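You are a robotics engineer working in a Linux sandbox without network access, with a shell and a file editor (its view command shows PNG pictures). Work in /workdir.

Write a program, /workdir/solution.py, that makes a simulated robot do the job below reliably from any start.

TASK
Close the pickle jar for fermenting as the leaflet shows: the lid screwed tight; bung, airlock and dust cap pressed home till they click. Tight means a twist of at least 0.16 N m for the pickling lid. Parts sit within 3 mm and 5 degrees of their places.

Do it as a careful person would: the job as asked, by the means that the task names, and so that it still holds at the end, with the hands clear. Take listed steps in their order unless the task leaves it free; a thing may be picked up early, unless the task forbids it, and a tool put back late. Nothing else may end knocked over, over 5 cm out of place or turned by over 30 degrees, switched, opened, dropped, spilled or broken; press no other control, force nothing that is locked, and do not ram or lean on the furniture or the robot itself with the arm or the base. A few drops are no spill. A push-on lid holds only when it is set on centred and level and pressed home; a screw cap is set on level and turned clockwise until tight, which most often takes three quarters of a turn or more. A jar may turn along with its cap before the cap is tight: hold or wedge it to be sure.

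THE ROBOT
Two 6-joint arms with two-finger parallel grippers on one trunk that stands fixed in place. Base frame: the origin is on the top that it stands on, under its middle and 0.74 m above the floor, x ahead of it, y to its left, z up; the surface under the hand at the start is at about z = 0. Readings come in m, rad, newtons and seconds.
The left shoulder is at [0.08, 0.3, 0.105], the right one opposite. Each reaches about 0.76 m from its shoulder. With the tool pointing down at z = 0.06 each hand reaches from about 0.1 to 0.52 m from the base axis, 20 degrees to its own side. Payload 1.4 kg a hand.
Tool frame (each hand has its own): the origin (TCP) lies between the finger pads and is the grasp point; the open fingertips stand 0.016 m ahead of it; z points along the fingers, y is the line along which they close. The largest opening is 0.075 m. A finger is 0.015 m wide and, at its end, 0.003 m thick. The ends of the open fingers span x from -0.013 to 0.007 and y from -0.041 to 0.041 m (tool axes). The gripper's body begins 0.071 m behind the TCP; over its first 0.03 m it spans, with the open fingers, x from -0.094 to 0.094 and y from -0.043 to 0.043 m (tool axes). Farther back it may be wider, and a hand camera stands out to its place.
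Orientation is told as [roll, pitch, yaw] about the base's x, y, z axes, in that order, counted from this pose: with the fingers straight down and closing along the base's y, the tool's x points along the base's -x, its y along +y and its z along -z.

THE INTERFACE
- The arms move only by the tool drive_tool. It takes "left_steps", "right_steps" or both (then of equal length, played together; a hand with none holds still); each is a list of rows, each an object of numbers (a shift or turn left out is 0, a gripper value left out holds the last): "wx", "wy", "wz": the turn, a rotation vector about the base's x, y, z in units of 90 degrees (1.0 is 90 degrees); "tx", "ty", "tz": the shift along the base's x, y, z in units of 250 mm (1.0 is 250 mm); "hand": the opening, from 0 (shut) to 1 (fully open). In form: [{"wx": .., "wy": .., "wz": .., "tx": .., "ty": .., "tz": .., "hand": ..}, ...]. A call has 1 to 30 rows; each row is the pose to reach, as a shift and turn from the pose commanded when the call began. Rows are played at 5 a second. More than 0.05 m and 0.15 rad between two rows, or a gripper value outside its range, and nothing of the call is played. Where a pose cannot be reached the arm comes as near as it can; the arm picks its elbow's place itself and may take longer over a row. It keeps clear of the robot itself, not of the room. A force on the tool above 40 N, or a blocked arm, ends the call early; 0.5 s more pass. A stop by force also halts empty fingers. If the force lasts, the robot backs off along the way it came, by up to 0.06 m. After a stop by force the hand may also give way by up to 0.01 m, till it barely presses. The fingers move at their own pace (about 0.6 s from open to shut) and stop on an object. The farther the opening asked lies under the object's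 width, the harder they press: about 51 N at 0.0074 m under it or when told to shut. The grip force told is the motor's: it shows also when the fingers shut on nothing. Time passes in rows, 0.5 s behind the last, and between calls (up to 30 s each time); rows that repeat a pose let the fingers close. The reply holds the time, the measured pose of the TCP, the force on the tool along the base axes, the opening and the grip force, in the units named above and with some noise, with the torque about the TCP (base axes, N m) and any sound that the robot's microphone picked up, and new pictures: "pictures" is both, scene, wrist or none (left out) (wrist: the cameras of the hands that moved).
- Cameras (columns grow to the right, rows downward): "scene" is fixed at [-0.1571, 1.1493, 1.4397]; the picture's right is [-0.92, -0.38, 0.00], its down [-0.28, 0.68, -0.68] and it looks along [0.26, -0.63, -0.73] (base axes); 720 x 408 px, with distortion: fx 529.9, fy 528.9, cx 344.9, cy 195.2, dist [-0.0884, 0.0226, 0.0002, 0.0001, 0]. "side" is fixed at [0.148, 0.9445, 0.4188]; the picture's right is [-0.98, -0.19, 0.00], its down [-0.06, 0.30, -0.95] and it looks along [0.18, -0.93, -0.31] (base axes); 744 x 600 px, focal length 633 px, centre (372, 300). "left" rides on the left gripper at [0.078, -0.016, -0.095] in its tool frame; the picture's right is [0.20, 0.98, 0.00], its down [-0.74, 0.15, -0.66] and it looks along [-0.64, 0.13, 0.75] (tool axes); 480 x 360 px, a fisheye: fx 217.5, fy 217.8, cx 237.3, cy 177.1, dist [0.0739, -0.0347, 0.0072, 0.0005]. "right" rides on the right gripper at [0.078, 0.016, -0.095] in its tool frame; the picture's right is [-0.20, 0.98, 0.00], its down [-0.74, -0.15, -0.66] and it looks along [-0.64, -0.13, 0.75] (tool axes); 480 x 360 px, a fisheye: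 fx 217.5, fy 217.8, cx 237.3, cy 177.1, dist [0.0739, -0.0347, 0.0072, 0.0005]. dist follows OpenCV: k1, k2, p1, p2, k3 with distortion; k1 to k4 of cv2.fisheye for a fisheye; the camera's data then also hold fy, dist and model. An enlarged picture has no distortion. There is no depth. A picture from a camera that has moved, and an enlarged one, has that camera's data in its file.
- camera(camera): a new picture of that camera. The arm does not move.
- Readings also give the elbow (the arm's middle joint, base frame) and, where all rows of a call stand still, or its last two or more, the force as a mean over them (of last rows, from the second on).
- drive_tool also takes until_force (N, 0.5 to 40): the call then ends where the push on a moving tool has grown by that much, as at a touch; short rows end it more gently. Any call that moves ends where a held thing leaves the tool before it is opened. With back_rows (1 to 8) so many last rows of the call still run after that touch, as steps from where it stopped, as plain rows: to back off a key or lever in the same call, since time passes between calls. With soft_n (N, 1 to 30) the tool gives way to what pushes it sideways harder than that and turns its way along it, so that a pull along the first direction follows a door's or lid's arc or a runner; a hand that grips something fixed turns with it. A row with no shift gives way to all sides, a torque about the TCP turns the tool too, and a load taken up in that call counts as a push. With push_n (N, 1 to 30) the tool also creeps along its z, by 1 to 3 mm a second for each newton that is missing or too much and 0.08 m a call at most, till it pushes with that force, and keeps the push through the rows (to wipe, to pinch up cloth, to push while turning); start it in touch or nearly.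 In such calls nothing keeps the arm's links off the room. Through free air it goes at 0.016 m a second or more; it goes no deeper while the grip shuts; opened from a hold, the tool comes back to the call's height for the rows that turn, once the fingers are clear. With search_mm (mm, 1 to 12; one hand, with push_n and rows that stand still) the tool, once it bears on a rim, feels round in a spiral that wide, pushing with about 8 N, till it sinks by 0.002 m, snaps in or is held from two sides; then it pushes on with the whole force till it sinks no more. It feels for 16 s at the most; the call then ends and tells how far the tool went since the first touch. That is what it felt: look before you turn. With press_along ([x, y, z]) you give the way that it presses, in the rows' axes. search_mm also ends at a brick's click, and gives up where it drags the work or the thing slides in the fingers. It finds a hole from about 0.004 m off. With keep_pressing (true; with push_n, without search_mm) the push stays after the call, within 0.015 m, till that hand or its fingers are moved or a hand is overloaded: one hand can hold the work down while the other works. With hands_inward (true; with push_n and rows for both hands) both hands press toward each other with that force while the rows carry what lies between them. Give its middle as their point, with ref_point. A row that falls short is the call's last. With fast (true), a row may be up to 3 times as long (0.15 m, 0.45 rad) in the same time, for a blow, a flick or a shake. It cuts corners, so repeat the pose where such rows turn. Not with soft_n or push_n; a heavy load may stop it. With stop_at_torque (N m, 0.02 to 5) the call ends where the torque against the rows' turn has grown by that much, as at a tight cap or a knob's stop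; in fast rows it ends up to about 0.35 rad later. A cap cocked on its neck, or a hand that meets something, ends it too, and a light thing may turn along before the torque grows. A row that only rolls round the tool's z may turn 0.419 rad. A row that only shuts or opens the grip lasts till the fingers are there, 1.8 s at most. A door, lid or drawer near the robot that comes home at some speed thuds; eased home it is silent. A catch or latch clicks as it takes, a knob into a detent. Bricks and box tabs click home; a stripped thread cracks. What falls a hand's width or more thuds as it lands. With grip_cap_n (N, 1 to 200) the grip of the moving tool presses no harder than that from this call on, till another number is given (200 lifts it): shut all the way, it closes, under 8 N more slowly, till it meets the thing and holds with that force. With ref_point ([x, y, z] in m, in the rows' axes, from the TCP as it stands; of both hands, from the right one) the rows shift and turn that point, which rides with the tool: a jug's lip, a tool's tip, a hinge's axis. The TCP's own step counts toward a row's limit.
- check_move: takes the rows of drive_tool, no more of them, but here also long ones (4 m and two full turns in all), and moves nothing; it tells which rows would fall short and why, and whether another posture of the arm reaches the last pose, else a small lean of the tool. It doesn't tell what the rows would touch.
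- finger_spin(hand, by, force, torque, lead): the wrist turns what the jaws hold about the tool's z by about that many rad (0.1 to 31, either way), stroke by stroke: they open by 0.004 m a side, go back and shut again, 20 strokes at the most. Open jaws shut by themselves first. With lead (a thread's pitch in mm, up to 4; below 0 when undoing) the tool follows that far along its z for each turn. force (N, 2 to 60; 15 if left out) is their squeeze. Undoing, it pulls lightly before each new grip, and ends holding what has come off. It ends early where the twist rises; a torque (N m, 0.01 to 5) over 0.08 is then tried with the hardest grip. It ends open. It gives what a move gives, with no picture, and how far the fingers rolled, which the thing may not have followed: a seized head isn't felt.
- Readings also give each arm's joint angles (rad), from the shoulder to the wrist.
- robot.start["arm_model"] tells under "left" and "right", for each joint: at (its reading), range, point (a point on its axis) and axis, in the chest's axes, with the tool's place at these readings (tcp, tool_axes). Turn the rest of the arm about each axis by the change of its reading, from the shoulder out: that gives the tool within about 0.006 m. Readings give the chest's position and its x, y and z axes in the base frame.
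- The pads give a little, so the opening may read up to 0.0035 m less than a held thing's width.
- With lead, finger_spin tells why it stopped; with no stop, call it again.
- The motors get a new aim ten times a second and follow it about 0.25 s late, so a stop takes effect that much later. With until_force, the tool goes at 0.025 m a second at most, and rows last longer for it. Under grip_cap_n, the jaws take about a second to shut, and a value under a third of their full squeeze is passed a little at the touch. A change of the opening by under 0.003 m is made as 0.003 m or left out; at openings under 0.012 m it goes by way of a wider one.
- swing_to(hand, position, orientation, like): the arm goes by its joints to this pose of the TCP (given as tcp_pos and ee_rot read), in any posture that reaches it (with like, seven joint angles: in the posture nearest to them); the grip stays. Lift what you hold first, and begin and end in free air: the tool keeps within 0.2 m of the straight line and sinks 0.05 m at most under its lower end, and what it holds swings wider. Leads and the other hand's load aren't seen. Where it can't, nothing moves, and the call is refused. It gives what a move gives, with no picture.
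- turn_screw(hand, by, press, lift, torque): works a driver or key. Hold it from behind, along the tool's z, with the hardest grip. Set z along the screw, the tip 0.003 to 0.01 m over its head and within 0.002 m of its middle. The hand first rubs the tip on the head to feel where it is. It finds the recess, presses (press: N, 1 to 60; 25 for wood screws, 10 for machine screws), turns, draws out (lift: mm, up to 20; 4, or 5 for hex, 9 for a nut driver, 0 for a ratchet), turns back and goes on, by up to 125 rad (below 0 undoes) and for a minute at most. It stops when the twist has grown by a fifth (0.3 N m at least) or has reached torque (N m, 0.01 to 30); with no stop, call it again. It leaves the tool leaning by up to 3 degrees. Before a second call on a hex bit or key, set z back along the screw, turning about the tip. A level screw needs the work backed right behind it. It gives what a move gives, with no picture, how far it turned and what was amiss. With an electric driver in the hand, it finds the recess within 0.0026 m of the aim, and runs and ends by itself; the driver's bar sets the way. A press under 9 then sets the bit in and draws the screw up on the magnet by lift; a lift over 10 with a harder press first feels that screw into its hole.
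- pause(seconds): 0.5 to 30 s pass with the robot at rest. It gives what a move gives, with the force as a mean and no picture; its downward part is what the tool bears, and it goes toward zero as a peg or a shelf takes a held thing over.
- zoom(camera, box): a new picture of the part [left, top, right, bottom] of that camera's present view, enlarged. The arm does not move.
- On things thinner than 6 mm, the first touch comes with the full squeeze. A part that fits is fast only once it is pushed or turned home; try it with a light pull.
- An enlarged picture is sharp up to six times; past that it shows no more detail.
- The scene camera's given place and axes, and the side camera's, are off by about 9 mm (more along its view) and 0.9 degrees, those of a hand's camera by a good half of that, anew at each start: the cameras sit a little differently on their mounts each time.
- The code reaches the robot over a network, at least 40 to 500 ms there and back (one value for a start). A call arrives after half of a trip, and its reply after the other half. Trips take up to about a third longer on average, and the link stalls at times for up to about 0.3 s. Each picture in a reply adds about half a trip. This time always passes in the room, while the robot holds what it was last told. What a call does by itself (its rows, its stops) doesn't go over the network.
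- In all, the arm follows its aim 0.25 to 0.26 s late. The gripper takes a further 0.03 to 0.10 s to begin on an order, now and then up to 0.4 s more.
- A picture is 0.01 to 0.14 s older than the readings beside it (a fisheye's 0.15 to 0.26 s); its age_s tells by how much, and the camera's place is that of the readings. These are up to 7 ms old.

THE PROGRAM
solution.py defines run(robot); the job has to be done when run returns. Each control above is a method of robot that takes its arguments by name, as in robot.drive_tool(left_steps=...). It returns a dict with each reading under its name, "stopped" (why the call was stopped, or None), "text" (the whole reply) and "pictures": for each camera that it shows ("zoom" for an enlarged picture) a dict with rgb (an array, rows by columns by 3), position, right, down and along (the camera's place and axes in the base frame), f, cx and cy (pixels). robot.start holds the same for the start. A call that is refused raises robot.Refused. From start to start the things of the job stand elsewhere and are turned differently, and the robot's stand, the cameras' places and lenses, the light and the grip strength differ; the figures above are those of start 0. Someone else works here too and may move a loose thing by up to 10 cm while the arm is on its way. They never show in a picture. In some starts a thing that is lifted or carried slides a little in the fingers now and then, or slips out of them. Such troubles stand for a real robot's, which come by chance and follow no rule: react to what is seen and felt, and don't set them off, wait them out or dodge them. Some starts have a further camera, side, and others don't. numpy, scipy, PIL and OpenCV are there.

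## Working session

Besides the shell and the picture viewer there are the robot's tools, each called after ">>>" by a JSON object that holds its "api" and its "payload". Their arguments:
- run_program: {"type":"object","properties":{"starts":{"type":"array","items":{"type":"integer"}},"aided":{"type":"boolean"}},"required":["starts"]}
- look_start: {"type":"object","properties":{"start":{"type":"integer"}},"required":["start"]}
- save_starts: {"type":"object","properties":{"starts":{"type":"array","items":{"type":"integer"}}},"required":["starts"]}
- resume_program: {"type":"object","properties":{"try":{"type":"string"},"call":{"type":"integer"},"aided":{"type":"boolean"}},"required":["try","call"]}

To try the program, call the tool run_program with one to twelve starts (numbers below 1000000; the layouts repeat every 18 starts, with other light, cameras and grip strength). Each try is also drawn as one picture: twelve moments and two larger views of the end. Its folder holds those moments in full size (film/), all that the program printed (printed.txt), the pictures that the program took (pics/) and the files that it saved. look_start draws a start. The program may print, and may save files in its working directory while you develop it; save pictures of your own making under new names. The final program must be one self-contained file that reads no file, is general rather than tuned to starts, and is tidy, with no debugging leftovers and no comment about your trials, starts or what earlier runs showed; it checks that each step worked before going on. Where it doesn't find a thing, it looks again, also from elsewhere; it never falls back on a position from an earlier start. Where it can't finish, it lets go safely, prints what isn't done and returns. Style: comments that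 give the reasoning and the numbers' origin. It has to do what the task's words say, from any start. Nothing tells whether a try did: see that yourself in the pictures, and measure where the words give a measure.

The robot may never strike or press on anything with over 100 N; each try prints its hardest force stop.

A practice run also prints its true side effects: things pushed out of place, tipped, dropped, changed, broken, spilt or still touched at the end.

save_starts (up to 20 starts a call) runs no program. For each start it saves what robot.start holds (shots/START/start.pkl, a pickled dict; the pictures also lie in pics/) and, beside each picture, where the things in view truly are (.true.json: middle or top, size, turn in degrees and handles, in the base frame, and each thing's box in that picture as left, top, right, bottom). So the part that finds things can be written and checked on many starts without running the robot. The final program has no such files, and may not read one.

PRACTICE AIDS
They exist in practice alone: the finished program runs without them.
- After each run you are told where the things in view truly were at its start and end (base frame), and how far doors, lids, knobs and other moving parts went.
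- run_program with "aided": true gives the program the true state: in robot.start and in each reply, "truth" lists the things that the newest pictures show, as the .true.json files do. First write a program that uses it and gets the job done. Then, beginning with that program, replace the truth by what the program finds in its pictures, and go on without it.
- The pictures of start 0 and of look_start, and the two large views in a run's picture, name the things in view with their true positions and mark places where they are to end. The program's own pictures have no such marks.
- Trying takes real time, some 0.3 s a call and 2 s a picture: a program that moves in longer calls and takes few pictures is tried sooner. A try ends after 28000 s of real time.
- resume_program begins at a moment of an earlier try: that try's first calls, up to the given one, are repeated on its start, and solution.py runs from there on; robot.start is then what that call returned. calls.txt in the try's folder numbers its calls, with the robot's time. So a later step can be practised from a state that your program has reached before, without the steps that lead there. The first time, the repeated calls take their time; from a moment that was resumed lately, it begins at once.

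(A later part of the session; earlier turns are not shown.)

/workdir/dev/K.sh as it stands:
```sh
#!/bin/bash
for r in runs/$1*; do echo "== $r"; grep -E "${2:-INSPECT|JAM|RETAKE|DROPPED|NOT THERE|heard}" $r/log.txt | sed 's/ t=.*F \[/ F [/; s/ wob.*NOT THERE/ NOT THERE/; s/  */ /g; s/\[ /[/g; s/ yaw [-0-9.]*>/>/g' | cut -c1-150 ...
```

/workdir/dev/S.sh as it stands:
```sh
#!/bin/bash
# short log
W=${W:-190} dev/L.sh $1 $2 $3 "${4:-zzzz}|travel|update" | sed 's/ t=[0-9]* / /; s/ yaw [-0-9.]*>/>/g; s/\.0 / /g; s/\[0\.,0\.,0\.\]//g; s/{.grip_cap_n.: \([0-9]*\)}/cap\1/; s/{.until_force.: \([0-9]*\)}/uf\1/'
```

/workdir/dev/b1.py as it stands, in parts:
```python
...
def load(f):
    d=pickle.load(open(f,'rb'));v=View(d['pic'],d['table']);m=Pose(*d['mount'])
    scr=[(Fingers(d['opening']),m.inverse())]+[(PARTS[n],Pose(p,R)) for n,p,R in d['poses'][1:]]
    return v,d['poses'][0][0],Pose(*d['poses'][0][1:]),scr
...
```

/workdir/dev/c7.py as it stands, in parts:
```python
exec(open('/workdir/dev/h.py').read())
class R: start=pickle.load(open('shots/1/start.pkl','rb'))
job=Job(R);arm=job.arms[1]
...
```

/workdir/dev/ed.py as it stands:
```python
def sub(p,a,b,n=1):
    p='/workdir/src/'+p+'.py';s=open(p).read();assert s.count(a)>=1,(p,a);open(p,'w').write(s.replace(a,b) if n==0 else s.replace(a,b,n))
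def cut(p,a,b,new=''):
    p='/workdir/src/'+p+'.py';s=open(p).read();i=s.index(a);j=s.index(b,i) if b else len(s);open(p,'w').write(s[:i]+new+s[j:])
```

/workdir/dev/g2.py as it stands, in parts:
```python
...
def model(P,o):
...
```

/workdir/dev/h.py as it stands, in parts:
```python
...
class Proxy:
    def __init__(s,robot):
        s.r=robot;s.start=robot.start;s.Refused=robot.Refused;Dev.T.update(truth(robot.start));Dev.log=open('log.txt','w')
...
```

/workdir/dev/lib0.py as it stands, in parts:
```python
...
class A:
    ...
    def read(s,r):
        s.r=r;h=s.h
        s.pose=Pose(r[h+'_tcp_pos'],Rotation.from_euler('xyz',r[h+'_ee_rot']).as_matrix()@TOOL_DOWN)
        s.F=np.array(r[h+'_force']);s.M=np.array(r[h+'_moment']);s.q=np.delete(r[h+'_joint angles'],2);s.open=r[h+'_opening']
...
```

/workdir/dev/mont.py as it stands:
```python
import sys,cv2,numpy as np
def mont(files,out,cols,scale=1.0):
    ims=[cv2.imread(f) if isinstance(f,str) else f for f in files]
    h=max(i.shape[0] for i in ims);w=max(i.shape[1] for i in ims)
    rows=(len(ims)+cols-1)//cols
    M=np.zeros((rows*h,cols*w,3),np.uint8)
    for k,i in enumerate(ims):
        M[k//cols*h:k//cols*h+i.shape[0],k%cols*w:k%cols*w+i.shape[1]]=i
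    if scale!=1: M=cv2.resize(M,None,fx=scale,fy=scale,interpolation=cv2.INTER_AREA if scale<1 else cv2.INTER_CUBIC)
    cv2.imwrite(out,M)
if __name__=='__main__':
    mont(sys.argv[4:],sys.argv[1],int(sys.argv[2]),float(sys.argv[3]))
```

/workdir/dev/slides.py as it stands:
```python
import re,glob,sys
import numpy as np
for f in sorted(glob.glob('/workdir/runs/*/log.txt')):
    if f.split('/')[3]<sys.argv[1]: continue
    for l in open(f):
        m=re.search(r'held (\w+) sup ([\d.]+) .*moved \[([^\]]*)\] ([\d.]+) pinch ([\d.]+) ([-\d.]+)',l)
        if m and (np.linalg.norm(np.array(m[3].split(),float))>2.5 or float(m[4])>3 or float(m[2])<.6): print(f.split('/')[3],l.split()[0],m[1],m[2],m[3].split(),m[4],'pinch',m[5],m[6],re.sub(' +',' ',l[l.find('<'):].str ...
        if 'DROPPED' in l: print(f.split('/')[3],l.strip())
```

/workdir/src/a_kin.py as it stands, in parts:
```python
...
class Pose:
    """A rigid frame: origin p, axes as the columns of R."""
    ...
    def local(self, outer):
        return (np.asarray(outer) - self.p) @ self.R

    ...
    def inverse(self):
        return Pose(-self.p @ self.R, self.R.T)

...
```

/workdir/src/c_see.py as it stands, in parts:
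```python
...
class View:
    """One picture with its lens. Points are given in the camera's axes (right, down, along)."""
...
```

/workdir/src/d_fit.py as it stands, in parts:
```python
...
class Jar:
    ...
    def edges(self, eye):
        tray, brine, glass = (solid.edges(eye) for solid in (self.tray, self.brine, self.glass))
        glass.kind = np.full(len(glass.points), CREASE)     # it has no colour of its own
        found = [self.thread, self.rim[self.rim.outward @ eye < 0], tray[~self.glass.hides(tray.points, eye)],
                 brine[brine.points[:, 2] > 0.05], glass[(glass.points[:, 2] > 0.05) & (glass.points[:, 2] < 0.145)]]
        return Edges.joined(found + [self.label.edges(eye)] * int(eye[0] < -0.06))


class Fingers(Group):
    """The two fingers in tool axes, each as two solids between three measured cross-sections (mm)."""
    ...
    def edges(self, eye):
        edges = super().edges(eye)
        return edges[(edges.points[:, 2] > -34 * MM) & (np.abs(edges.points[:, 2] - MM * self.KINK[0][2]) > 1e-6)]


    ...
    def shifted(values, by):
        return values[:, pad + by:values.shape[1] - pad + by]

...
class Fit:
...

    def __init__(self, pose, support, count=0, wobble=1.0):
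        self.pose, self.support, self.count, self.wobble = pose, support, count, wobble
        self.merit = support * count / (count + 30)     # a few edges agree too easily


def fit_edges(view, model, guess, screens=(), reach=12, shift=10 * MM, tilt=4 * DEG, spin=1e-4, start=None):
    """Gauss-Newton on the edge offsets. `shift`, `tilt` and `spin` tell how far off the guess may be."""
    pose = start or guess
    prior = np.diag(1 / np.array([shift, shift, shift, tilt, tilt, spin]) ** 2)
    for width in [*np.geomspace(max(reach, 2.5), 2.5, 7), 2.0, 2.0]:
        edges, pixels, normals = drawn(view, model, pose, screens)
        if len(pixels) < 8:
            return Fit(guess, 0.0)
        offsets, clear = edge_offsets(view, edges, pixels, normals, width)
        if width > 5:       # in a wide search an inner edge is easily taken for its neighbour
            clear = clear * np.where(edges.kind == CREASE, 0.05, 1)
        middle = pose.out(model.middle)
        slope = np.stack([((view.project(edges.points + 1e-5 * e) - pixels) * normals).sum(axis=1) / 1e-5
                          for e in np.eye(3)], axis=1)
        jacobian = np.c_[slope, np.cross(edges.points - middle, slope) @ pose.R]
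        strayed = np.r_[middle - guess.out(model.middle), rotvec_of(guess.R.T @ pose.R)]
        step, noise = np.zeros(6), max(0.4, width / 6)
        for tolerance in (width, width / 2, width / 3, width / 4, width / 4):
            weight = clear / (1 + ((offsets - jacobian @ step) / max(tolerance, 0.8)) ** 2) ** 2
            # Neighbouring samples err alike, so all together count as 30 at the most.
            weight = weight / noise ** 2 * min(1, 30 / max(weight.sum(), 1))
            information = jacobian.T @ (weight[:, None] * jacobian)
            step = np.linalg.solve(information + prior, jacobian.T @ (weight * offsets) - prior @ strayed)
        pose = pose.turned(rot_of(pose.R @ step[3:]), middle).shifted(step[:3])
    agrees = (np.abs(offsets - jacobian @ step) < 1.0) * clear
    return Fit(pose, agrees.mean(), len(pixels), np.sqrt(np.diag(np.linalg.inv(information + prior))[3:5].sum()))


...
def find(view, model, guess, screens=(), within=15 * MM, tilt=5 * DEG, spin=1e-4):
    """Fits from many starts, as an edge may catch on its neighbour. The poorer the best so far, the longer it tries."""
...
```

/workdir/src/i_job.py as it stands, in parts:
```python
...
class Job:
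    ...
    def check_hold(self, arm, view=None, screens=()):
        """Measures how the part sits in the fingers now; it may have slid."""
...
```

```bash
cd /workdir && cat dev/L.sh; dev/S.sh 028_start22 36 93 'lag|measure|STATE|PLAN|allowed' | grep -v ' held ' | sed 's/ M \[.*\] o / o /; s/ off \[.*//' | cut -c1-170
```

```text
#!/bin/bash
# L.sh run from to [grep -v pattern]
awk -v a=$2 -v b=$3 '{n=substr($1,2)+0; if(n>=a&&n<=b)print}' runs/$1/log.txt | sed 's/array//g; s/  */ /g; s/\[ /[/g; s/\. /.0 /g' | grep -Ev "${4:-zzzz}" | cut -c1-${W:-200}
[36] l 4r [-0.8,-1.2,-7.3] [0.1,-0.,-0.1] uf5 -> [399.,-23.6,167.1] F [1.3,-0.6,0.5] o 12.9 53.1 
[37] jar sup 0.74 354 wob 0.07 moved [-0.2 -0.4 0.2] axis [-0 0.] err [-7.8 2.1 0.4]
[37] REL [1.6 0.9 141.4] foot [1.6 0.9 121.4] axis [0.1 0.2] <disc [1 1 142] tilt 0>
[38] l 2r [-0.7,-0.7,-0.1] [0.1,-0.1,-0.1] uf5 -> [398.7,-24.1,167.2] F [-0.1,-0.8,-0.7] o 12.9 53.2 
[39] jar sup 0.74 352 wob 0.07 moved [-0.3 -0.4 -0.1] axis [0 -0.] err [-8 1.8 0.4]
[39] REL [1.7 0.8 141.6] foot [1.7 0.8 121.6] axis [0.1 0.2] <disc [1 1 142] tilt 0>
[40] l 2r [-0.8,-0.6,-0.3] [0.1,-0.1,-0.1] uf5 -> [398.4,-25.4,168.1] F [-0.4,0.6,-0.3] o 12.9 53 
[41] jar sup 0.76 347 wob 0.07 moved [-0.5 -0.3 -0.2] axis [0 -0.1] err [-8.2 1.3 0.3]
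[41] REL [1.6 0.1 142.8] foot [1.7 0.1 122.8] axis [-0.1 0 ] <disc [1 0 143] tilt 0>
[42] l 3r   cap200 -> [398.5,-25.2,168.1] F [0.,0.4,0.1] o 26.5 0 
[43] l 8r [0.3,0.2,60.8] [-0.,-0.1,-0.1] -> [398.1,-24.2,228.5] F [-0.2,1.3,-0.7] o 26.5 0 
[44] jar sup 0.79 367 wob 0.09 moved [0.9 1.5 -0.2] axis [0.1 -0.1] err [-8.7 1 0.2]
[44] INSPECT disc sup 0.87 169 [1.5 0.4 119.5] [0.1 0 ] due 0 <disc [1 1 140] tilt 0>
[45] l 19r [-121.4,477.,-35.6] [1.1,18.7,78.4] -> [275.4,451.9,192.8] F [0.1,1.1,0.8] o 26.5 0.1 
[46] r 23r [-125.9,512.2,-89.1] [5.4,-14.3,110.7] -> [148.4,52.1,105.6] F [-0.2,-1.,-1.] o 65.1 0 
[49] r 12r [1.1,1.4,-41.2] [0.2,0.6,-0.4] uf8 -> [153.2,54.7,64.5] F [0.1,0.2,-0.1] o 65.1 0.1 
[51] r 7r [-2.,0.,-20.5] [0.1,0.2,-0.1] uf8 -> [150.3,55.1,44.6] F [-0.1,-0.4,0.3] o 65.1 0 
[53] r 3r [-1.7,0.1,-4.3] [0.1,0.1,-0.] -> [148.7,56.,39.2] F [-0.1,0.6,0.3] o 65.1 0.1 
[54] r 3r   cap200 -> [148.9,56.3,39.] F [0.,0.7,1.1] o 40.6 52.9 
[55] r 7r [1.2,-0.2,66.4] [0.1,0.1,-0.] -> [149.4,54.9,102.4] F [0.2,0.3,-0.2] o 40.6 52.8 
[57] r 13r [254.2,-66.7,115.9] [-0.,-0.,-35.7] -> [406.1,-11.5,220.6] F [-1.2,-1.2,-1.9] o 40.6 52.8 
[58] jar sup 0.8 345 wob 0.11 moved [-8.2 -2.6 -1.8] axis [0.1 0.2] err [-7.3 2.1 0.2]
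[58] REL [9.9 1.3 197.2] foot [10 1.4 183.2] axis [-0.1 -0.3] <weight [9 1 198] tilt 0>
[59] r 7r [-7.5,-1.3,-11.1] [-0.2,0.1,0.6] uf8 -> [395.9,-13.4,209.] F [1.4,1.1,-0.3] o 40.6 53.2 
[60] jar sup 0.77 355 wob 0.09 moved [-0.7 0.9 0.6] axis [-0.1 0 ] err [-15.4 0.2 -1 ]
[60] REL [0.2 -1.7 185.3] foot [0 -1.7 171.3] axis [0.5 0.2] <weight [0 -2 186] tilt 0>
[61] r 4r [0.5,1.4,-4.9] [0.1,-0.3,0.2] uf8 -> [396.1,-12.4,204.8] F [1.,1.,0.] o 40.6 53.3 
[62] jar sup 0.78 352 wob 0.09 moved [-0.2 0.1 -0.4] axis [0 0.] err [-16.3 1 -0.3]
[62] REL [0.3 -0.6 181.2] foot [0.2 -0.7 167.2] axis [0.5 0.3] <weight [0 -1 181] tilt 0>
[63] r 2r [0.5,0.6,-0.6] [0.2,-0.2,0.] uf8 -> [396.2,-11.6,203.2] F [-1.2,-2.5,-2.2] o 40.6 53 
[64] jar sup 0.77 356 wob 0.09 moved [0.8 -0.1 0.4] axis [-0 -0.] err [-16.4 1.2 -0.6]
[64] REL [-0 -0 179.6] foot [-0.1 -0 165.6] axis [0.2 0 ] <weight [0 0 180] tilt 0>
[65] r 2r [1.2,-0.1,0.9] [0.1,-0.1,-0.1] uf8 -> [398.4,-10.8,205.1] F [0.5,-0.6,-1.4] o 40.6 52.6 
[66] jar sup 0.78 351 wob 0.09 moved [0.5 -0.7 -0.5] axis [0.1 0 ] err [-15.8 1 -0.2]
[66] REL [2 1.7 181.9] foot [2 1.8 167.9] axis [-0.1 -0.3] <weight [2 1 182] tilt 1>
[67] r 2r [0.1,-1.2,-0.9] [-0.2,0.1,-0.2] uf8 -> [397.3,-13.,203.4] F [1.6,2.,1.] o 40.6 53.2 
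[68] jar sup 0.78 347 wob 0.09 moved [0.1 -1.3 -0.4] axis [-0 0.] err [-15.3 0.3 -0.6]
[68] REL [0.3 0.2 179.7] foot [0.3 0.2 165.7] axis [0.1 0 ] <weight [0 0 179] tilt 0>
[69] r 15r [0.8,-0.8,-34.] [0.,-0.,-0.2] uf5 -> [398.8,-13.4,167.7] F [0.5,1.,-0.3] o 40.6 52.6 
[70] jar sup 0.72 348 wob 0.07 moved [0.1 0.5 0.4] axis [-0.1 -0 ] err [-15.3 -1.1 -0.8]
[70] REL [1.5 -0.5 144.4] foot [1.5 -0.5 130.4] axis [0.2 0.1] <weight [1 -1 145] tilt 0>
[71] r 4r [-1.6,0.,-5.4] [0.1,-0.1,-0.] uf5 -> [397.6,-14.3,163.9] F [1.3,0.5,-0.2] o 40.6 52.7 
[72] jar sup 0.72 341 wob 0.07 moved [-0.7 0.8 -0.1] axis [-0 -0.] err [-15.3 -0.7 -0.4]
[72] REL [3.3 -0.1 139.2] foot [3.4 0 125.2] axis [-0.5 -0.6] <weight [0 -2 141] tilt 0>
[73] r 3r [-3.2,-0.3,0.2] [-0.6,0.6,0.1] uf5 -> [394.4,-13.7,164.3] F [0.8,0.4,0.4] o 40.6 52.9 
[74] jar sup 0.76 340 wob 0.07 moved [-0.7 0.6 0.2] axis [-0 0.] err [-16.1 0.1 -0.5]
[74] REL [1.1 -0.6 139.6] foot [1.1 -0.5 125.6] axis [-0.2 -0.4] <weight [-2 -3 141] tilt 0>
[75] r 2r [-0.8,0.4,-0.1] [-0.2,0.2,0.1] uf5 -> [393.5,-13.1,164.6] F [-0.7,0.,-1.5] o 40.6 53.4 
[76] jar sup 0.75 340 wob 0.07 moved [0.1 -0 -0.1] axis [-0 0.] err [-16.8 0.7 -0.2]
[76] REL [0.2 -0.1 140.2] foot [0.3 -0.1 126.2] axis [-0.4 -0 ] <weight [-3 -2 142] tilt 0>
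[77] r 3r   cap200 -> [393.7,-13.,165.7] F [-0.1,-0.6,-0.3] o 47.6 0.1 
[78] r 7r [-0.1,0.,56.9] [0.1,-0.2,-0.4] -> [394.9,-11.6,222.1] F [-0.3,-1.5,-1.8] o 47.6 0.1 
[79] jar sup 0.81 383 wob 0.08 moved [0.5 -0 0.3] axis [0 0.] err [-16.8 0.7 -0.3]
[79] INSPECT weight sup 0.83 186 [-2.4 -1.8 124.5] [0.1 -0.1] due 0 <weight [-3 -2 139] tilt 0>
[79] RETAKE weight [-2.3 -1.8 -0.5]
[80] r 3r   cap200 -> [394.9,-11.5,222.2] F [-0.7,-0.7,-0.7] o 47.6 0.2 
[81] r 10r [0.,-1.7,-33.6] [0.1,0.1,0.3] uf8 -> [394.5,-15.2,188.] F [0.7,0.5,0.6] o 47.6 0 
[82] r 8r [0.,0.8,-24.8] [0.2,-0.1,0.3] uf8 -> [393.7,-13.1,163.6] F [0.7,-0.1,0.3] o 47.6 0.1 
[83] r 3r   cap200 -> [393.4,-12.8,164.3] F [-1.3,0.,0.6] o 40.6 53.2 
[84] r 3r [1.7,2.5,2.4] [-0.,-0.1,0.] uf5 -> [394.6,-11.8,165.] F [0.4,0.1,0.1] o 40.6 53 
[85] jar sup 0.76 340 wob 0.07 moved [-0.5 -0 -0.2] axis [0 -0.] err [-16.2 0.8 0.1]
[85] REL [0.5 0.9 138.9] foot [0.6 1 124.9] axis [-0.4 -0.2] <weight [-2 -1 140] tilt 0>
[86] r 2r [-0.7,-1.6,0.2] [-0.2,0.5,0.1] uf5 -> [394.9,-12.9,165.5] F [-0.8,-1.1,-0.4] o 40.6 52.7 
[87] jar sup 0.74 343 wob 0.07 moved [1.3 -1.3 -0.1] axis [-0 -0.1] err [-16.6 0.7 -0.1]
[87] REL [-0.5 1.4 139.8] foot [-0.4 1.4 125.8] axis [-0.1 -0.4] <weight [-3 0 141] tilt 0>
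[88] r 2r [0.9,-1.5,-0.1] [-0.2,0.,-0.2] uf5 -> [395.3,-14.8,165.3] F [1.4,1.9,0.7] o 40.6 53 
[89] jar sup 0.75 341 wob 0.07 moved [-0.3 0 -0.2] axis [-0 0.] err [-15.3 -0.8 -0.2]
[89] REL [-0.2 -0.7 139.3] foot [-0.2 -0.6 125.3] axis [0.1 -0.2] <weight [-3 -2 141] tilt 1>
[90] r 3r   cap200 -> [395.9,-14.2,166.4] F [-1.,-0.6,-0.4] o 47.6 0.1 
[91] r 7r [0.2,0.2,55.7] [0.1,-0.1,-0.] -> [396.4,-12.9,222.4] F [-0.4,-1.8,-1.9] o 47.6 0 
[92] jar sup 0.79 381 wob 0.08 moved [-0.7 0.3 0.1] axis [0.1 0.1] err [-15.7 -0.8 -0.4]
[92] INSPECT weight sup 0.79 169 [-2.5 -2.1 124.6] [0.3 0 ] due 0 <weight [-3 -2 139] tilt 0>
[92] RETAKE weight [-2.5 -2.1 -0.4]
[93] r 3r   cap200 -> [396.4,-12.8,222.4] F [-0.7,-0.8,-1.2] o 47.6 0.1 
```

```bash
cd /workdir && dev/K.sh '02[48]' 'INSPECT (disc|weight)' | grep -v 'The jar\|Stopped' | sed 's/INSPECT//; s/ due 0//' | paste - - - | cut -c9-230 | head -30
```

```text
024_start1	[51]  disc sup 0.91 169 [-0.7 -0.9 119.7] [-0. -0.] <disc [-1 -1 140] tilt 0>	[75]  weight sup 0.91 169 [-1.6 -0.2 124.7] [0.3 -0.1] <weight [-2 0 139] tilt 0>
024_start11	[58]  disc sup 0.88 170 [-0.5 -0.2 119.5] [0.1 0.1] <disc [-1 0 140] tilt 0>	[84]  weight sup 0.87 170 [-0.8 -0. 124.8] [0.3 -0.1] <weight [-1 0 139] tilt 0>
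024_start12	[47]  disc sup 0.84 171 [0.3 0.7 119.4] [0. 0.] <disc [0 1 140] tilt 0>	[71]  weight sup 0.93 170 [-0.4 0.9 124.8] [0.5 -0. ] <weight [0 1 139] tilt 0>
024_start13	[48]  disc sup 0.84 171 [-0.2 -0.7 119.6] [0.1 0.1] <disc [0 -1 140] tilt 0>	[72]  weight sup 0.85 170 [-0.1 -0.7 124.7] [0.4 0.2] <weight [0 -1 139] tilt 0>
024_start2	[42]  disc sup 0.87 172 [0.2 0.5 119.5] [0.1 -0. ] <disc [0 0 140] tilt 0>	[68]  weight sup 0.88 169 [0.1 0.6 124.2] [0.2 -0.4] <weight [0 0 139] tilt 0>
024_start8	[46]  disc sup 0.81 169 [0.2 -0.4 119.7] [0. 0.] <disc [0 0 140] tilt 0>	[74]  weight sup 0.76 166 [-0.5 0.1 124. ] [0.1 -0.5] <weight [-1 0 139] tilt 0>
028_start16	[54]  disc sup 0.88 170 [-0.5 -0.2 119.5] [0.1 0. ] <disc [-1 0 140] tilt 0>	[80]  weight sup 0.85 170 [-1.4 0.2 124.7] [0.4 0.1] <weight [-2 0 139] tilt 0>
028_start18	[44]  disc sup 0.89 170 [0.2 -0.5 119.7] [0.1 -0. ] <disc [0 -1 140] tilt 0>	[69]  weight sup 0.71 157 [0.9 0.5 124.2] [-0.2 0. ] <weight [0 1 139] tilt 0>
028_start21	[81]  disc sup 0.84 169 [0.1 -0.5 119.6] [0.1 0.1] <disc [0 -1 140] tilt 0>	[111]  weight sup 0.84 164 [-0.8 0.1 124.2] [-0.3 -0.1] <weight [-1 1 139] tilt 0>
028_start22	[44]  disc sup 0.87 169 [1.5 0.4 119.5] [0.1 0. ] <disc [1 1 140] tilt 0>	[79]  weight sup 0.83 186 [-2.4 -1.8 124.5] [0.1 -0.1] <weight [-3 -2 139] tilt 0>
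ight sup 0.79 169 [-2.5 -2.1 124.6] [0.3 0. ] <weight [-3 -2 139] tilt 0>	[105]  weight sup 0.78 169 [-2.5 -1.9 124.6] [0.3 -0.1] <weight [-3 -2 139] tilt 0>	[116]  weight sup 0.81 168 [-2.6 -1.7 124.5] [0.4 -0.3] <weight 
eight sup 0.78 171 [-2.5 -2.2 124.7] [0.4 -0.1] <weight [-3 -2 139] tilt 0>	== runs/028_start23	[47]  disc sup 0.89 170 [-0.1 0.1 119.6] [0. -0.] <disc [0 0 140] tilt 0>
ight sup 0.83 162 [-1.1 -0.6 124.7] [0.2 -0.3] <weight [-1 -1 139] tilt 0>	== runs/028_start24	[46]  disc sup 0.88 169 [-0.4 -0.5 119.6] [-0.1 0. ] <disc [-1 -1 140] tilt 0>
ight sup 0.87 160 [0.1 0.6 124.5] [0.3 0.1] <weight [0 0 139] tilt 0>	== runs/028_start25	[40]  disc sup 0.87 171 [-0.1 -0.2 119.6] [0.1 0. ] <disc [0 0 140] tilt 0>
ight sup 0.81 164 [-0.8 0.1 124.6] [0.2 -0.1] <weight [-1 0 139] tilt 0>	== runs/028_start27	[51]  disc sup 0.87 171 [-0.4 0.4 119.5] [-0.1 -0. ] <disc [-1 1 140] tilt 0>
ight sup 0.89 159 [1.3 -0.3 124.1] [-0.3 0.1] <weight [0 -1 139] tilt 0>	== runs/028_start28	[45]  disc sup 0.89 170 [-0.5 0.3 119.6] [0. 0.] <disc [-1 1 140] tilt 0>
ight sup 0.84 162 [-1.2 -0.1 124.6] [0.1 -0.2] <weight [-1 0 139] tilt 0>	== runs/028_start35	[52]  disc sup 0.89 169 [-1. -1.9 119.7] [0.1 0. ] <disc [-1 -2 140] tilt 0>
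ight sup 0.71 156 [-1.6 -0.5 124.1] [-0.2 -0.7] <weight [-3 -1 139] tilt 0>		
```

```bash
cd /workdir && grep ' held weight' runs/028_start22/log.txt | sed 's/  */ /g' | cut -c1-130 | head -14; grep -E 'held (weight|disc)|REL' runs/028_start35/log.txt | sed 's/  */ /g; s/ yaw.*//' | awk '{n=substr($1,2)+0; if((n>=43&&n<=52)||(n>68&&n<80))print}' | cut -c1-130; python dev/mont.py pics/m.jpg 2 1.3 runs/028_start22/o/0{70,72}_weight_jar.jpg
```

```text
[56] held weight sup 0.83 180 wob 0.1 moved [-1.5 -0.4 0.3] 0.13 pinch 0.4 18.52 <weight [-243 60 77] tilt 1 yaw 141.0>
[58] held weight sup 0.77 180 wob 0.07 moved [-0. -0. -0.] 0.02 pinch 0.5 18.5 <weight [ 9 1 198] tilt 0 yaw 104.0>
[60] held weight sup 0.72 180 wob 0.07 moved [-0. 0. 0.] 0.01 pinch 0.4 18.5 <weight [ 0 -2 186] tilt 0 yaw 105.0>
[62] held weight sup 0.7 180 wob 0.07 moved [-0. 0. -0.] 0.01 pinch 0.4 18.49 <weight [ 0 -1 181] tilt 0 yaw 105.0>
[64] held weight sup 0.68 180 wob 0.07 moved [-0. -0. -0.] 0.01 pinch 0.5 18.49 <weight [ 0 0 180] tilt 0 yaw 105.0>
[66] held weight sup 0.76 180 wob 0.07 moved [-0. -0. 0.] 0.01 pinch 0.5 18.49 <weight [ 2 1 182] tilt 1 yaw 105.0>
[68] held weight sup 0.69 181 wob 0.07 moved [ 0. -0. 0.] 0.01 pinch 0.5 18.5 <weight [ 0 0 179] tilt 0 yaw 105.0>
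[70] held weight sup 0.63 168 wob 0.07 moved [ 0. 0. -0.] 0.01 pinch 0.5 18.51 <weight [ 1 -1 145] tilt 0 yaw 105.0>
[72] held weight sup 0.65 114 wob 0.22 moved [-2.2 -0.2 2.4] 1.01 pinch 3.2 19.61 <weight [ 0 -2 141] tilt 0 yaw 105.0>
[74] held weight sup 0.57 147 wob 0.07 moved [ 0. -0. 0.] 0.0 pinch 3.2 19.64 <weight [ -2 -3 141] tilt 0 yaw 105.0>
[76] held weight sup 0.56 148 wob 0.07 moved [ 0. -0. -0.] 0.0 pinch 3.2 19.64 <weight [ -3 -2 142] tilt 0 yaw 105.0>
[85] held weight sup 0.66 109 wob 0.23 moved [-2.1 0.8 1.1] 0.73 pinch 2.4 21.11 <weight [ -2 -1 140] tilt 0 yaw 105.0>
[87] held weight sup 0.6 152 wob 0.07 moved [-0. -0. -0.] 0.02 pinch 2.4 21.1 <weight [ -3 0 141] tilt 0 yaw 105.0>
[89] held weight sup 0.53 151 wob 0.07 moved [0. 0. 0.] 0.0 pinch 2.4 21.11 <weight [ -3 -2 141] tilt 1 yaw 105.0>
[43] held disc sup 0.77 150 wob 0.06 moved [ 0. -0. -0.] 0.04 pinch 0.4 27.07 <disc [ -1 0 146] tilt 0
[43] REL [ -0.8 -0.1 146.4] foot [ -0.9 -0.1 126.4] axis [0.4 0. ] <disc [ -1 0 146] tilt 0
[45] held disc sup 0.81 150 wob 0.06 moved [ 0. -0. -0.] 0.04 pinch 0.4 27.07 <disc [ 0 2 141] tilt 0
[45] REL [ 0.5 1.3 141. ] foot [ 0.5 1.4 121. ] axis [-0.1 -0.2] <disc [ 0 2 141] tilt 0
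[47] held disc sup 0.8 150 wob 0.06 moved [-0. 0. -0.] 0.03 pinch 0.4 27.07 <disc [ 0 2 140] tilt 0
[47] REL [ 0.4 1.4 140.4] foot [ 0.4 1.4 120.4] axis [-0.1 -0.2] <disc [ 0 2 140] tilt 0
[49] held disc sup 0.79 150 wob 0.06 moved [ 0. -0. -0.] 0.02 pinch 0.4 27.07 <disc [ -1 -1 142] tilt 0
[49] REL [ -1. -1. 142.2] foot [ -1.1 -1.1 122.2] axis [0.2 0.3] <disc [ -1 -1 142] tilt 0
[69] held weight sup 0.92 181 wob 0.07 moved [-0. 0. -0.] 0.02 pinch 0.4 20.48 <weight [ -6 1 194] tilt 2
[69] REL [ -6.1 0.2 193.7] foot [ -6.4 -0.1 179.7] axis [1.4 1.2] <weight [ -6 1 194] tilt 2
[71] held weight sup 0.92 182 wob 0.07 moved [-0. 0. 0.] 0.01 pinch 0.4 20.48 <weight [ -4 -2 186] tilt 1
[71] REL [ -3.2 -2.1 185.7] foot [ -3.2 -2.2 171.7] axis [0.3 0.7] <weight [ -4 -2 186] tilt 1
[73] held weight sup 0.91 182 wob 0.07 moved [0. 0. 0.] 0.01 pinch 0.4 20.5 <weight [ -1 -3 181] tilt 0
[73] REL [ -0.8 -2.6 180.2] foot [ -0.8 -2.6 166.2] axis [0.1 0.1] <weight [ -1 -3 181] tilt 0
[75] held weight sup 0.82 175 wob 0.06 moved [-0. 0. 0.] 0.01 pinch 0.4 20.5 <weight [ -2 -3 147] tilt 0
[75] REL [ -1.7 -2.7 146.9] foot [ -1.7 -2.8 132.9] axis [0.1 0. ] <weight [ -2 -3 147] tilt 0
[77] held weight sup 0.68 149 wob 0.06 moved [-0. 0. 0.] 0.01 pinch 0.4 20.5 <weight [ -1 -2 141] tilt 0
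[77] REL [ -0.7 -2.2 140.8] foot [ -0.7 -2.2 126.8] axis [ 0. -0.] <weight [ -1 -2 141] tilt 0
[79] held weight sup 0.87 95 wob 0.16 moved [-2. -0.3 2.1] 0.52 pinch 2.7 21.29 <weight [ -1 0 140] tilt 0
[79] REL [ 2.2 0.9 139.4] foot [ 2.3 1. 125.4] axis [-0.3 -0.3] <weight [ -1 0 140] tilt 0
```

View /workdir/pics/m.jpg

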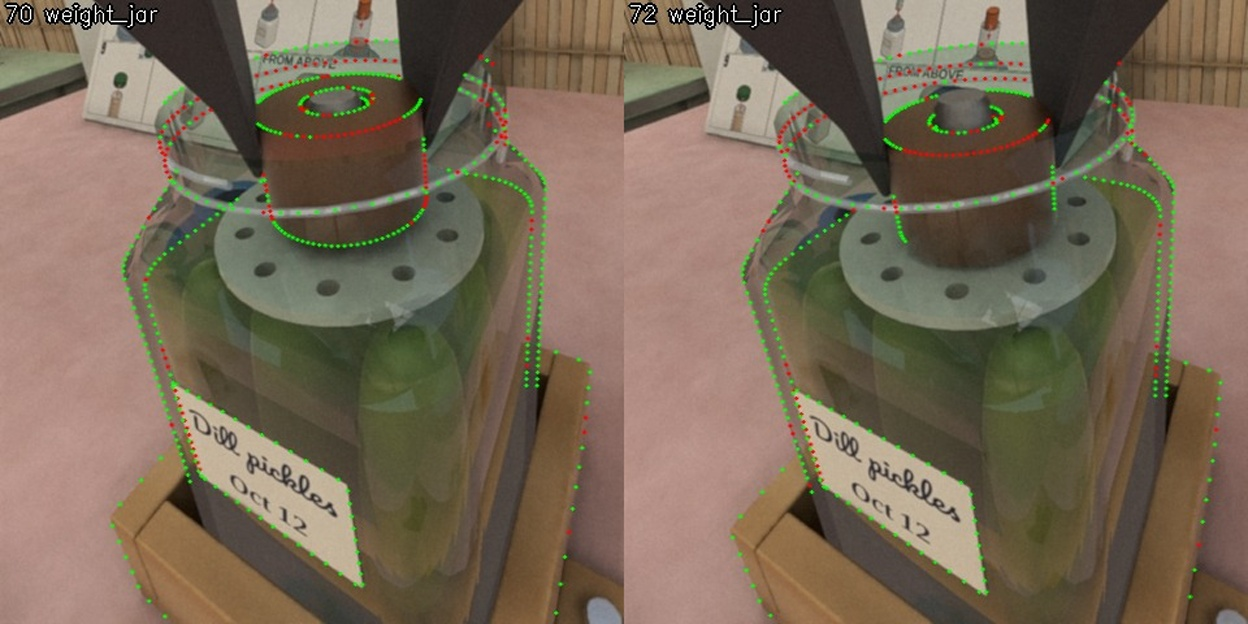

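```bash
cd /workdir && cat > /tmp/e.py <<'EOF'
exec(open('/workdir/dev/ed.py').read())
cut('d_fit','    def __init__(self, pose, support, count=0','def fit_edges','''    def __init__(self, pose, support=0.0, count=0, hidden=0, wobble=1.0):
        self.pose, self.support, self.count, self.wobble = pose, support, count, wobble
        # To rank fits, hidden edges count as much as chance gives, so that nothing is gained by hiding faint ones.
        self.merit = (support * count + 0.2 * hidden) / max(count + hidden, 1)


''')
sub('d_fit',"return Fit(guess, 0.0)","return Fit(guess)")
sub('d_fit',"""    return Fit(pose, agrees.mean(), len(pixels), np.sqrt(np.diag(np.linalg.inv(information + prior))[3:5].sum()))
""","""    hidden = max(len(model.edges(pose.local(np.zeros(3))).points) - len(pixels), 0)
    return Fit(pose, agrees.mean(), len(pixels), hidden, np.sqrt(np.diag(np.linalg.inv(information + prior))[3:5].sum()))
""")
EOF
python /tmp/e.py; cat > dev/w1.py <<'EOF'
exec(open('/workdir/dev/h.py').read())
class R: start=pickle.load(open('shots/1/start.pkl','rb'))
job=Job(R)
for f in sorted(glob.glob('runs/02[48]*/o/*weight_done.pkl')):
    st=pickle.load(open(f,'rb'));sj=pickle.load(open(f.replace('done','jar'),'rb'));v=View(st['pic'],st['table'])
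    jar=Pose(*sj['poses'][0][1:]);old=jar.inverse()@Pose(*st['poses'][0][1:]);fing=[(Fingers(st['opening']),Pose(*st['mount']).inverse())]
    T=st['T'];tru=lambda n:(np.array(T[n]['centre'])-T['jar']['centre'])[:2]*1e3
    d=(PARTS['disc'],jar@ORIGIN.shifted(.12*UP))
    fit=find(v,PARTS['weight'],jar@ORIGIN.shifted(.125*UP),fing+[d],5*MM,3*DEG)
    fd=find(v,PARTS['disc'],d[1],fing+[(PARTS['weight'],fit.pose)],5*MM,3*DEG)
    print(f[5:17],'true',tru('weight'),'old',old.p/MM,'new',jar.local(fit.pose.p)/MM,round(fit.support,2),'| disc',tru('disc'),jar.local(fd.pose.p)/MM,round(fd.support,2))
EOF
python dev/w1.py | sed 's/  */ /g'
```

```text
024_start1/o true [-2. 0.] old [ -1.6 -0.2 124.7] new [ -1.6 -0.2 124.7] 0.9 | disc [-1. -1.] [ -1. -1.1 119.4] 0.83
024_start11/ true [-1. 0.] old [ -0.8 -0. 124.8] new [ -0.8 -0. 124.8] 0.86 | disc [-1. 0.] [ -0.6 -0.2 119.5] 0.87
024_start12/ true [0. 1.] old [ -0.4 0.9 124.8] new [ -0.4 0.9 124.8] 0.93 | disc [-1. 1.] [ -0.3 0.8 119.4] 0.87
024_start13/ true [ 0. -1.] old [ -0.1 -0.7 124.7] new [ -0.1 -0.8 124.7] 0.85 | disc [ 0. -1.] [ -0.2 -0.7 119.6] 0.79
024_start2/o true [0. 0.] old [ 0.1 0.6 124.2] new [ 0.1 0.6 124.2] 0.88 | disc [0. 0.] [ -0. 0.3 119.5] 0.84
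024_start8/o true [-1. 0.] old [ -0.5 0.1 124. ] new [ -0.5 0.1 124. ] 0.76 | disc [-1. -1.] [ -0.6 -0.8 119.7] 0.79
028_start16/ true [-2. 0.] old [ -1.4 0.2 124.7] new [ -1.4 0.2 124.7] 0.86 | disc [-1. 0.] [ -0.5 -0.3 119.4] 0.85
028_start18/ true [0. 1.] old [ 1. 0.5 124.2] new [ 1. 0.5 124.2] 0.71 | disc [0. 1.] [ 0.1 0.6 119.7] 0.82
028_start21/ true [-1. 1.] old [ -0.8 0.1 124.2] new [ -0.8 0.1 124.2] 0.84 | disc [-1. 0.] [ -0.9 -0.3 119.6] 0.86
028_start22/ true [-3. -2.] old [ -2.4 -1.8 124.5] new [ -2.4 -1.8 124.5] 0.84 | disc [-2. -2.] [ -1.8 -1.6 119.7] 0.79
028_start22/ true [-3. -2.] old [ -2.5 -2.1 124.6] new [ -2.5 -2.1 124.7] 0.81 | disc [-2. -2.] [ -2.1 -1.3 119.7] 0.82
028_start22/ true [-3. -2.] old [ -2.5 -1.9 124.6] new [ -2.5 -1.9 124.6] 0.79 | disc [-2. -2.] [ -2. -1.4 119.7] 0.82
028_start22/ true [-3. -2.] old [ -2.6 -1.7 124.5] new [ -2.6 -1.7 124.5] 0.8 | disc [-2. -2.] [ -1.7 -1.6 119.7] 0.83
028_start22/ true [-3. -2.] old [ -2.5 -2.2 124.7] new [ -2.5 -2.2 124.7] 0.77 | disc [-2. -2.] [ -1.6 -1.7 119.7] 0.79
028_start23/ true [-1. -1.] old [ -1.1 -0.6 124.7] new [ -1.1 -0.6 124.7] 0.83 | disc [-1. 0.] [ -0.6 -0.1 119.7] 0.83
028_start24/ true [0. 0.] old [ 0.1 0.6 124.5] new [ 0.1 0.6 124.5] 0.85 | disc [-1. 0.] [ -0.2 -0.1 119.5] 0.81
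028_start25/ true [-1. 0.] old [ -0.8 0.1 124.6] new [ -0.8 0.1 124.6] 0.82 | disc [0. 0.] [ -0.1 0.2 119.6] 0.87
028_start27/ true [ 0. -1.] old [ 1.3 -0.3 124.1] new [ 1.3 -0.3 124.1] 0.89 | disc [1. 0.] [ 1. 0.4 119.4] 0.87
028_start28/ true [-1. 0.] old [ -1.2 -0.1 124.6] new [ -1.2 -0.1 124.6] 0.83 | disc [-2. 1.] [ -1.6 0.4 119.6] 0.83
028_start35/ true [-3. -1.] old [ -1.6 -0.5 124.1] new [ -1.6 -0.5 124.1] 0.71 | disc [-2. -1.] [ -1.6 -0.9 119.6] 0.83
```

```bash
cd /workdir && cat > dev/w2.py <<'EOF'
exec(open('/workdir/dev/h.py').read())
class R: start=pickle.load(open('shots/1/start.pkl','rb'))
job=Job(R);arm=job.arms[0]
for run in sorted(glob.glob('runs/02[48]*')):
  held=None;out=[]
  for f in sorted(glob.glob(run+'/o/*weight_jar.pkl'))[:11]:
    st=pickle.load(open(f,'rb'))
    if len(st['poses'])<2: break
    v=View(st['pic'],st['table']);jar=Pose(*st['poses'][0][1:]);arm.mount=Pose(*st['mount']);arm.opening=st['opening'];arm.part=PARTS['weight']
    now=arm.mount@Pose(*st['poses'][1][1:])
    if jar.local(st['poses'][1][1])[2]>.15: held=now;continue
    arm.held=held;job.check_hold(arm,v,[(PARTS['disc'],jar@ORIGIN.shifted(.12*UP))])
    out.append(f'{np.linalg.norm(now.p-held.p)/MM:.1f}/{np.linalg.norm(arm.held.p-held.p)/MM:.1f}')
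  print(run,*out)
EOF
python dev/w2.py; for r in runs/02[48]*; do python dev/slides.py ${r#runs/} 2>&1 | cut -c1-150 | grep -v weight; done | head -50
```

```text
runs/024_start1 0.0/0.0 0.0/0.0
runs/024_start11 0.0/0.0 0.0/0.0
runs/024_start12 0.0/0.0 0.0/0.0
runs/024_start13 0.0/0.0 0.1/0.0
runs/024_start2 0.0/0.0 0.0/0.0
runs/024_start8 0.0/0.0 0.1/0.0 0.1/0.0
runs/028_start16 0.0/0.0 0.0/0.0
runs/028_start18 0.0/0.0 0.1/0.0
runs/028_start21 0.0/0.0 0.0/0.0
runs/028_start22 0.0/0.0 3.5/0.0 3.5/0.0 3.5/0.0
runs/028_start23 0.0/0.0 0.0/0.0
runs/028_start24 0.0/0.0 0.0/0.0
runs/028_start25 0.0/0.0 0.0/0.0
runs/028_start27 0.0/0.0 0.0/0.0
runs/028_start28 0.0/0.0 0.0/0.0 0.1/0.0 0.1/0.1
runs/028_start35 0.0/0.0 0.0/0.0 3.0/0.0 3.0/0.0
024_start11 [273] bell 0.99 ['-1.', '0.2', '3.4'] 4.09 pinch 1.5 31.38 <bell [ 1 1 278] tilt 2 yaw -127.0>
024_start12 [279] DROPPED bell [ -70.5 -326.2  196.1]
024_start12 [279] DROPPED bell
024_start12 [295] bell 0.78 ['-0.3', '-3.3', '2.7'] 5.48 pinch 2.3 26.25 <bell [ 53 -425 77] tilt 94 yaw -122.0>
024_start13 [181] bung 0.6 ['-1.5', '0.', '2.6'] 0.76 pinch 2.7 26.05 <bung [ -79 -158 71] tilt 0 yaw 115.0>
024_start13 [185] bung 0.84 ['1.6', '0.2', '-2.1'] 0.79 pinch 0.5 24.95 <bung [ -4 0 217] tilt 1 yaw 133.0>
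024_start2 [148] ring 0.83 ['2.2', '0.', '3.6'] 4.22 pinch 1.2 12.86 <ring [ -1 1 215] tilt 5 yaw 179.0>
024_start8 [179] bung 0.59 ['-1.3', '-1.1', '1.3'] 0.37 pinch 1.6 24.78 <bung [ -17 -367 70] tilt 0 yaw -82.0>
024_start8 [286] DROPPED cap [ -18.  -176.9  194.2]
024_start8 [286] DROPPED cap
028_start16 [94] lid 0.84 ['-0.5', '3.7', '0.4'] 0.16 pinch 0.4 31.06 <lid [ -7 447 89] tilt 0 yaw -90.0>
028_start23 [185] bung 0.59 ['-1.1', '-0.5', '1.4'] 0.33 pinch 1.0 25.0 <bung [ 143 -342 71] tilt 0 yaw -32.0>
028_start24 [180] ring 0.86 ['0.9', '0.', '-0.3'] 3.14 pinch 1.6 9.41 <ring [ -3 0 217] tilt 3 yaw 159.0>
028_start24 [200] bung 0.57 ['-0.2', '-0.2', '0.9'] 0.8 pinch 0.7 25.01 <bung [ 72 -145 71] tilt 1 yaw -121.0>
028_start28 [179] bung 0.58 ['-0.2', '-0.5', '0.3'] 0.16 pinch 0.4 25.25 <bung [ 37 -125 71] tilt 0 yaw 178.0>
028_start35 [189] bung 0.61 ['-1.9', '-0.9', '2.1'] 0.47 pinch 2.9 25.89 <bung [-121 -207 71] tilt 0 yaw 134.0>
028_start35 [193] bung 0.87 ['1.8', '0.4', '-2.1'] 0.58 pinch 0.5 24.88 <bung [ -3 -2 215] tilt 1 yaw -101.0>
028_start35 [276] bell 0.97 ['-0.9', '-0.2', '1.8'] 3.04 pinch 2.7 29.1 <bell [ -6 3 318] tilt 2 yaw -164.0>
024_start11 [273] bell 0.99 ['-1.', '0.2', '3.4'] 4.09 pinch 1.5 31.38 <bell [ 1 1 278] tilt 2 yaw -127.0>
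024_start12 [279] DROPPED bell [ -70.5 -326.2  196.1]
024_start12 [279] DROPPED bell
024_start12 [295] bell 0.78 ['-0.3', '-3.3', '2.7'] 5.48 pinch 2.3 26.25 <bell [ 53 -425 77] tilt 94 yaw -122.0>
024_start13 [181] bung 0.6 ['-1.5', '0.', '2.6'] 0.76 pinch 2.7 26.05 <bung [ -79 -158 71] tilt 0 yaw 115.0>
024_start13 [185] bung 0.84 ['1.6', '0.2', '-2.1'] 0.79 pinch 0.5 24.95 <bung [ -4 0 217] tilt 1 yaw 133.0>
024_start2 [148] ring 0.83 ['2.2', '0.', '3.6'] 4.22 pinch 1.2 12.86 <ring [ -1 1 215] tilt 5 yaw 179.0>
024_start8 [179] bung 0.59 ['-1.3', '-1.1', '1.3'] 0.37 pinch 1.6 24.78 <bung [ -17 -367 70] tilt 0 yaw -82.0>
024_start8 [286] DROPPED cap [ -18.  -176.9  194.2]
024_start8 [286] DROPPED cap
028_start16 [94] lid 0.84 ['-0.5', '3.7', '0.4'] 0.16 pinch 0.4 31.06 <lid [ -7 447 89] tilt 0 yaw -90.0>
028_start23 [185] bung 0.59 ['-1.1', '-0.5', '1.4'] 0.33 pinch 1.0 25.0 <bung [ 143 -342 71] tilt 0 yaw -32.0>
028_start24 [180] ring 0.86 ['0.9', '0.', '-0.3'] 3.14 pinch 1.6 9.41 <ring [ -3 0 217] tilt 3 yaw 159.0>
028_start24 [200] bung 0.57 ['-0.2', '-0.2', '0.9'] 0.8 pinch 0.7 25.01 <bung [ 72 -145 71] tilt 1 yaw -121.0>
028_start28 [179] bung 0.58 ['-0.2', '-0.5', '0.3'] 0.16 pinch 0.4 25.25 <bung [ 37 -125 71] tilt 0 yaw 178.0>
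028_start35 [189] bung 0.61 ['-1.9', '-0.9', '2.1'] 0.47 pinch 2.9 25.89 <bung [-121 -207 71] tilt 0 yaw 134.0>
028_start35 [193] bung 0.87 ['1.8', '0.4', '-2.1'] 0.58 pinch 0.5 24.88 <bung [ -3 -2 215] tilt 1 yaw -101.0>
028_start35 [276] bell 0.97 ['-0.9', '-0.2', '1.8'] 3.04 pinch 2.7 29.1 <bell [ -6 3 318] tilt 2 yaw -164.0>
024_start12 [279] DROPPED bell [ -70.5 -326.2  196.1]
024_start12 [279] DROPPED bell
024_start12 [295] bell 0.78 ['-0.3', '-3.3', '2.7'] 5.48 pinch 2.3 26.25 <bell [ 53 -425 77] tilt 94 yaw -122.0>
024_start13 [181] bung 0.6 ['-1.5', '0.', '2.6'] 0.76 pinch 2.7 26.05 <bung [ -79 -158 71] tilt 0 yaw 115.0>
024_start13 [185] bung 0.84 ['1.6', '0.2', '-2.1'] 0.79 pinch 0.5 24.95 <bung [ -4 0 217] tilt 1 yaw 133.0>
024_start2 [148] ring 0.83 ['2.2', '0.', '3.6'] 4.22 pinch 1.2 12.86 <ring [ -1 1 215] tilt 5 yaw 179.0>
024_start8 [179] bung 0.59 ['-1.3', '-1.1', '1.3'] 0.37 pinch 1.6 24.78 <bung [ -17 -367 70] tilt 0 yaw -82.0>
024_start8 [286] DROPPED cap [ -18.  -176.9  194.2]
024_start8 [286] DROPPED cap
028_start16 [94] lid 0.84 ['-0.5', '3.7', '0.4'] 0.16 pinch 0.4 31.06 <lid [ -7 447 89] tilt 0 yaw -90.0>
028_start23 [185] bung 0.59 ['-1.1', '-0.5', '1.4'] 0.33 pinch 1.0 25.0 <bung [ 143 -342 71] tilt 0 yaw -32.0>
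028_start24 [180] ring 0.86 ['0.9', '0.', '-0.3'] 3.14 pinch 1.6 9.41 <ring [ -3 0 217] tilt 3 yaw 159.0>
028_start24 [200] bung 0.57 ['-0.2', '-0.2', '0.9'] 0.8 pinch 0.7 25.01 <bung [ 72 -145 71] tilt 1 yaw -121.0>
028_start28 [179] bung 0.58 ['-0.2', '-0.5', '0.3'] 0.16 pinch 0.4 25.25 <bung [ 37 -125 71] tilt 0 yaw 178.0>
```

```bash
cd /workdir && python dev/mont.py pics/m.jpg 3 0.9 runs/028_start35/o/189_bung_held.jpg runs/028_start28/o/179_bung_held.jpg runs/028_start35/o/193_bung_jar.jpg; grep -h 'held bung' runs/02[48]*/log.txt | awk '{print $5}' | paste -s | fold -w 200 | head -5
```

```text
0.73	0.79	0.92	0.9	0.88	0.85	0.63	0.79	0.83	0.83	0.8	0.63	0.82	0.87	0.85	0.88	0.6	0.76	0.84	0.82	0.85	0.79	0.7	0.8	0.87	
0.9	0.87	0.59	0.8	0.8	0.8	0.79	0.67	0.82	0.91	0.91	0.91	0.91	0.85	0.61	0.79	0.84	0.86	0.84	0.67	0.83	0.87	0.88	0.87	0.76	
0.59	0.89	0.86	0.86	0.86	0.57	0.77	0.84	0.83	0.82	0.61	0.72	0.78	0.81	0.83	0.86	0.8	0.73	0.6	0.85	0.9	0.88	0.89	0.9	0.89	
0.82	0.58	0.8	0.83	0.83	0.77	0.61	0.75	0.87	0.84	0.84	0.85	0.85	0.81
```

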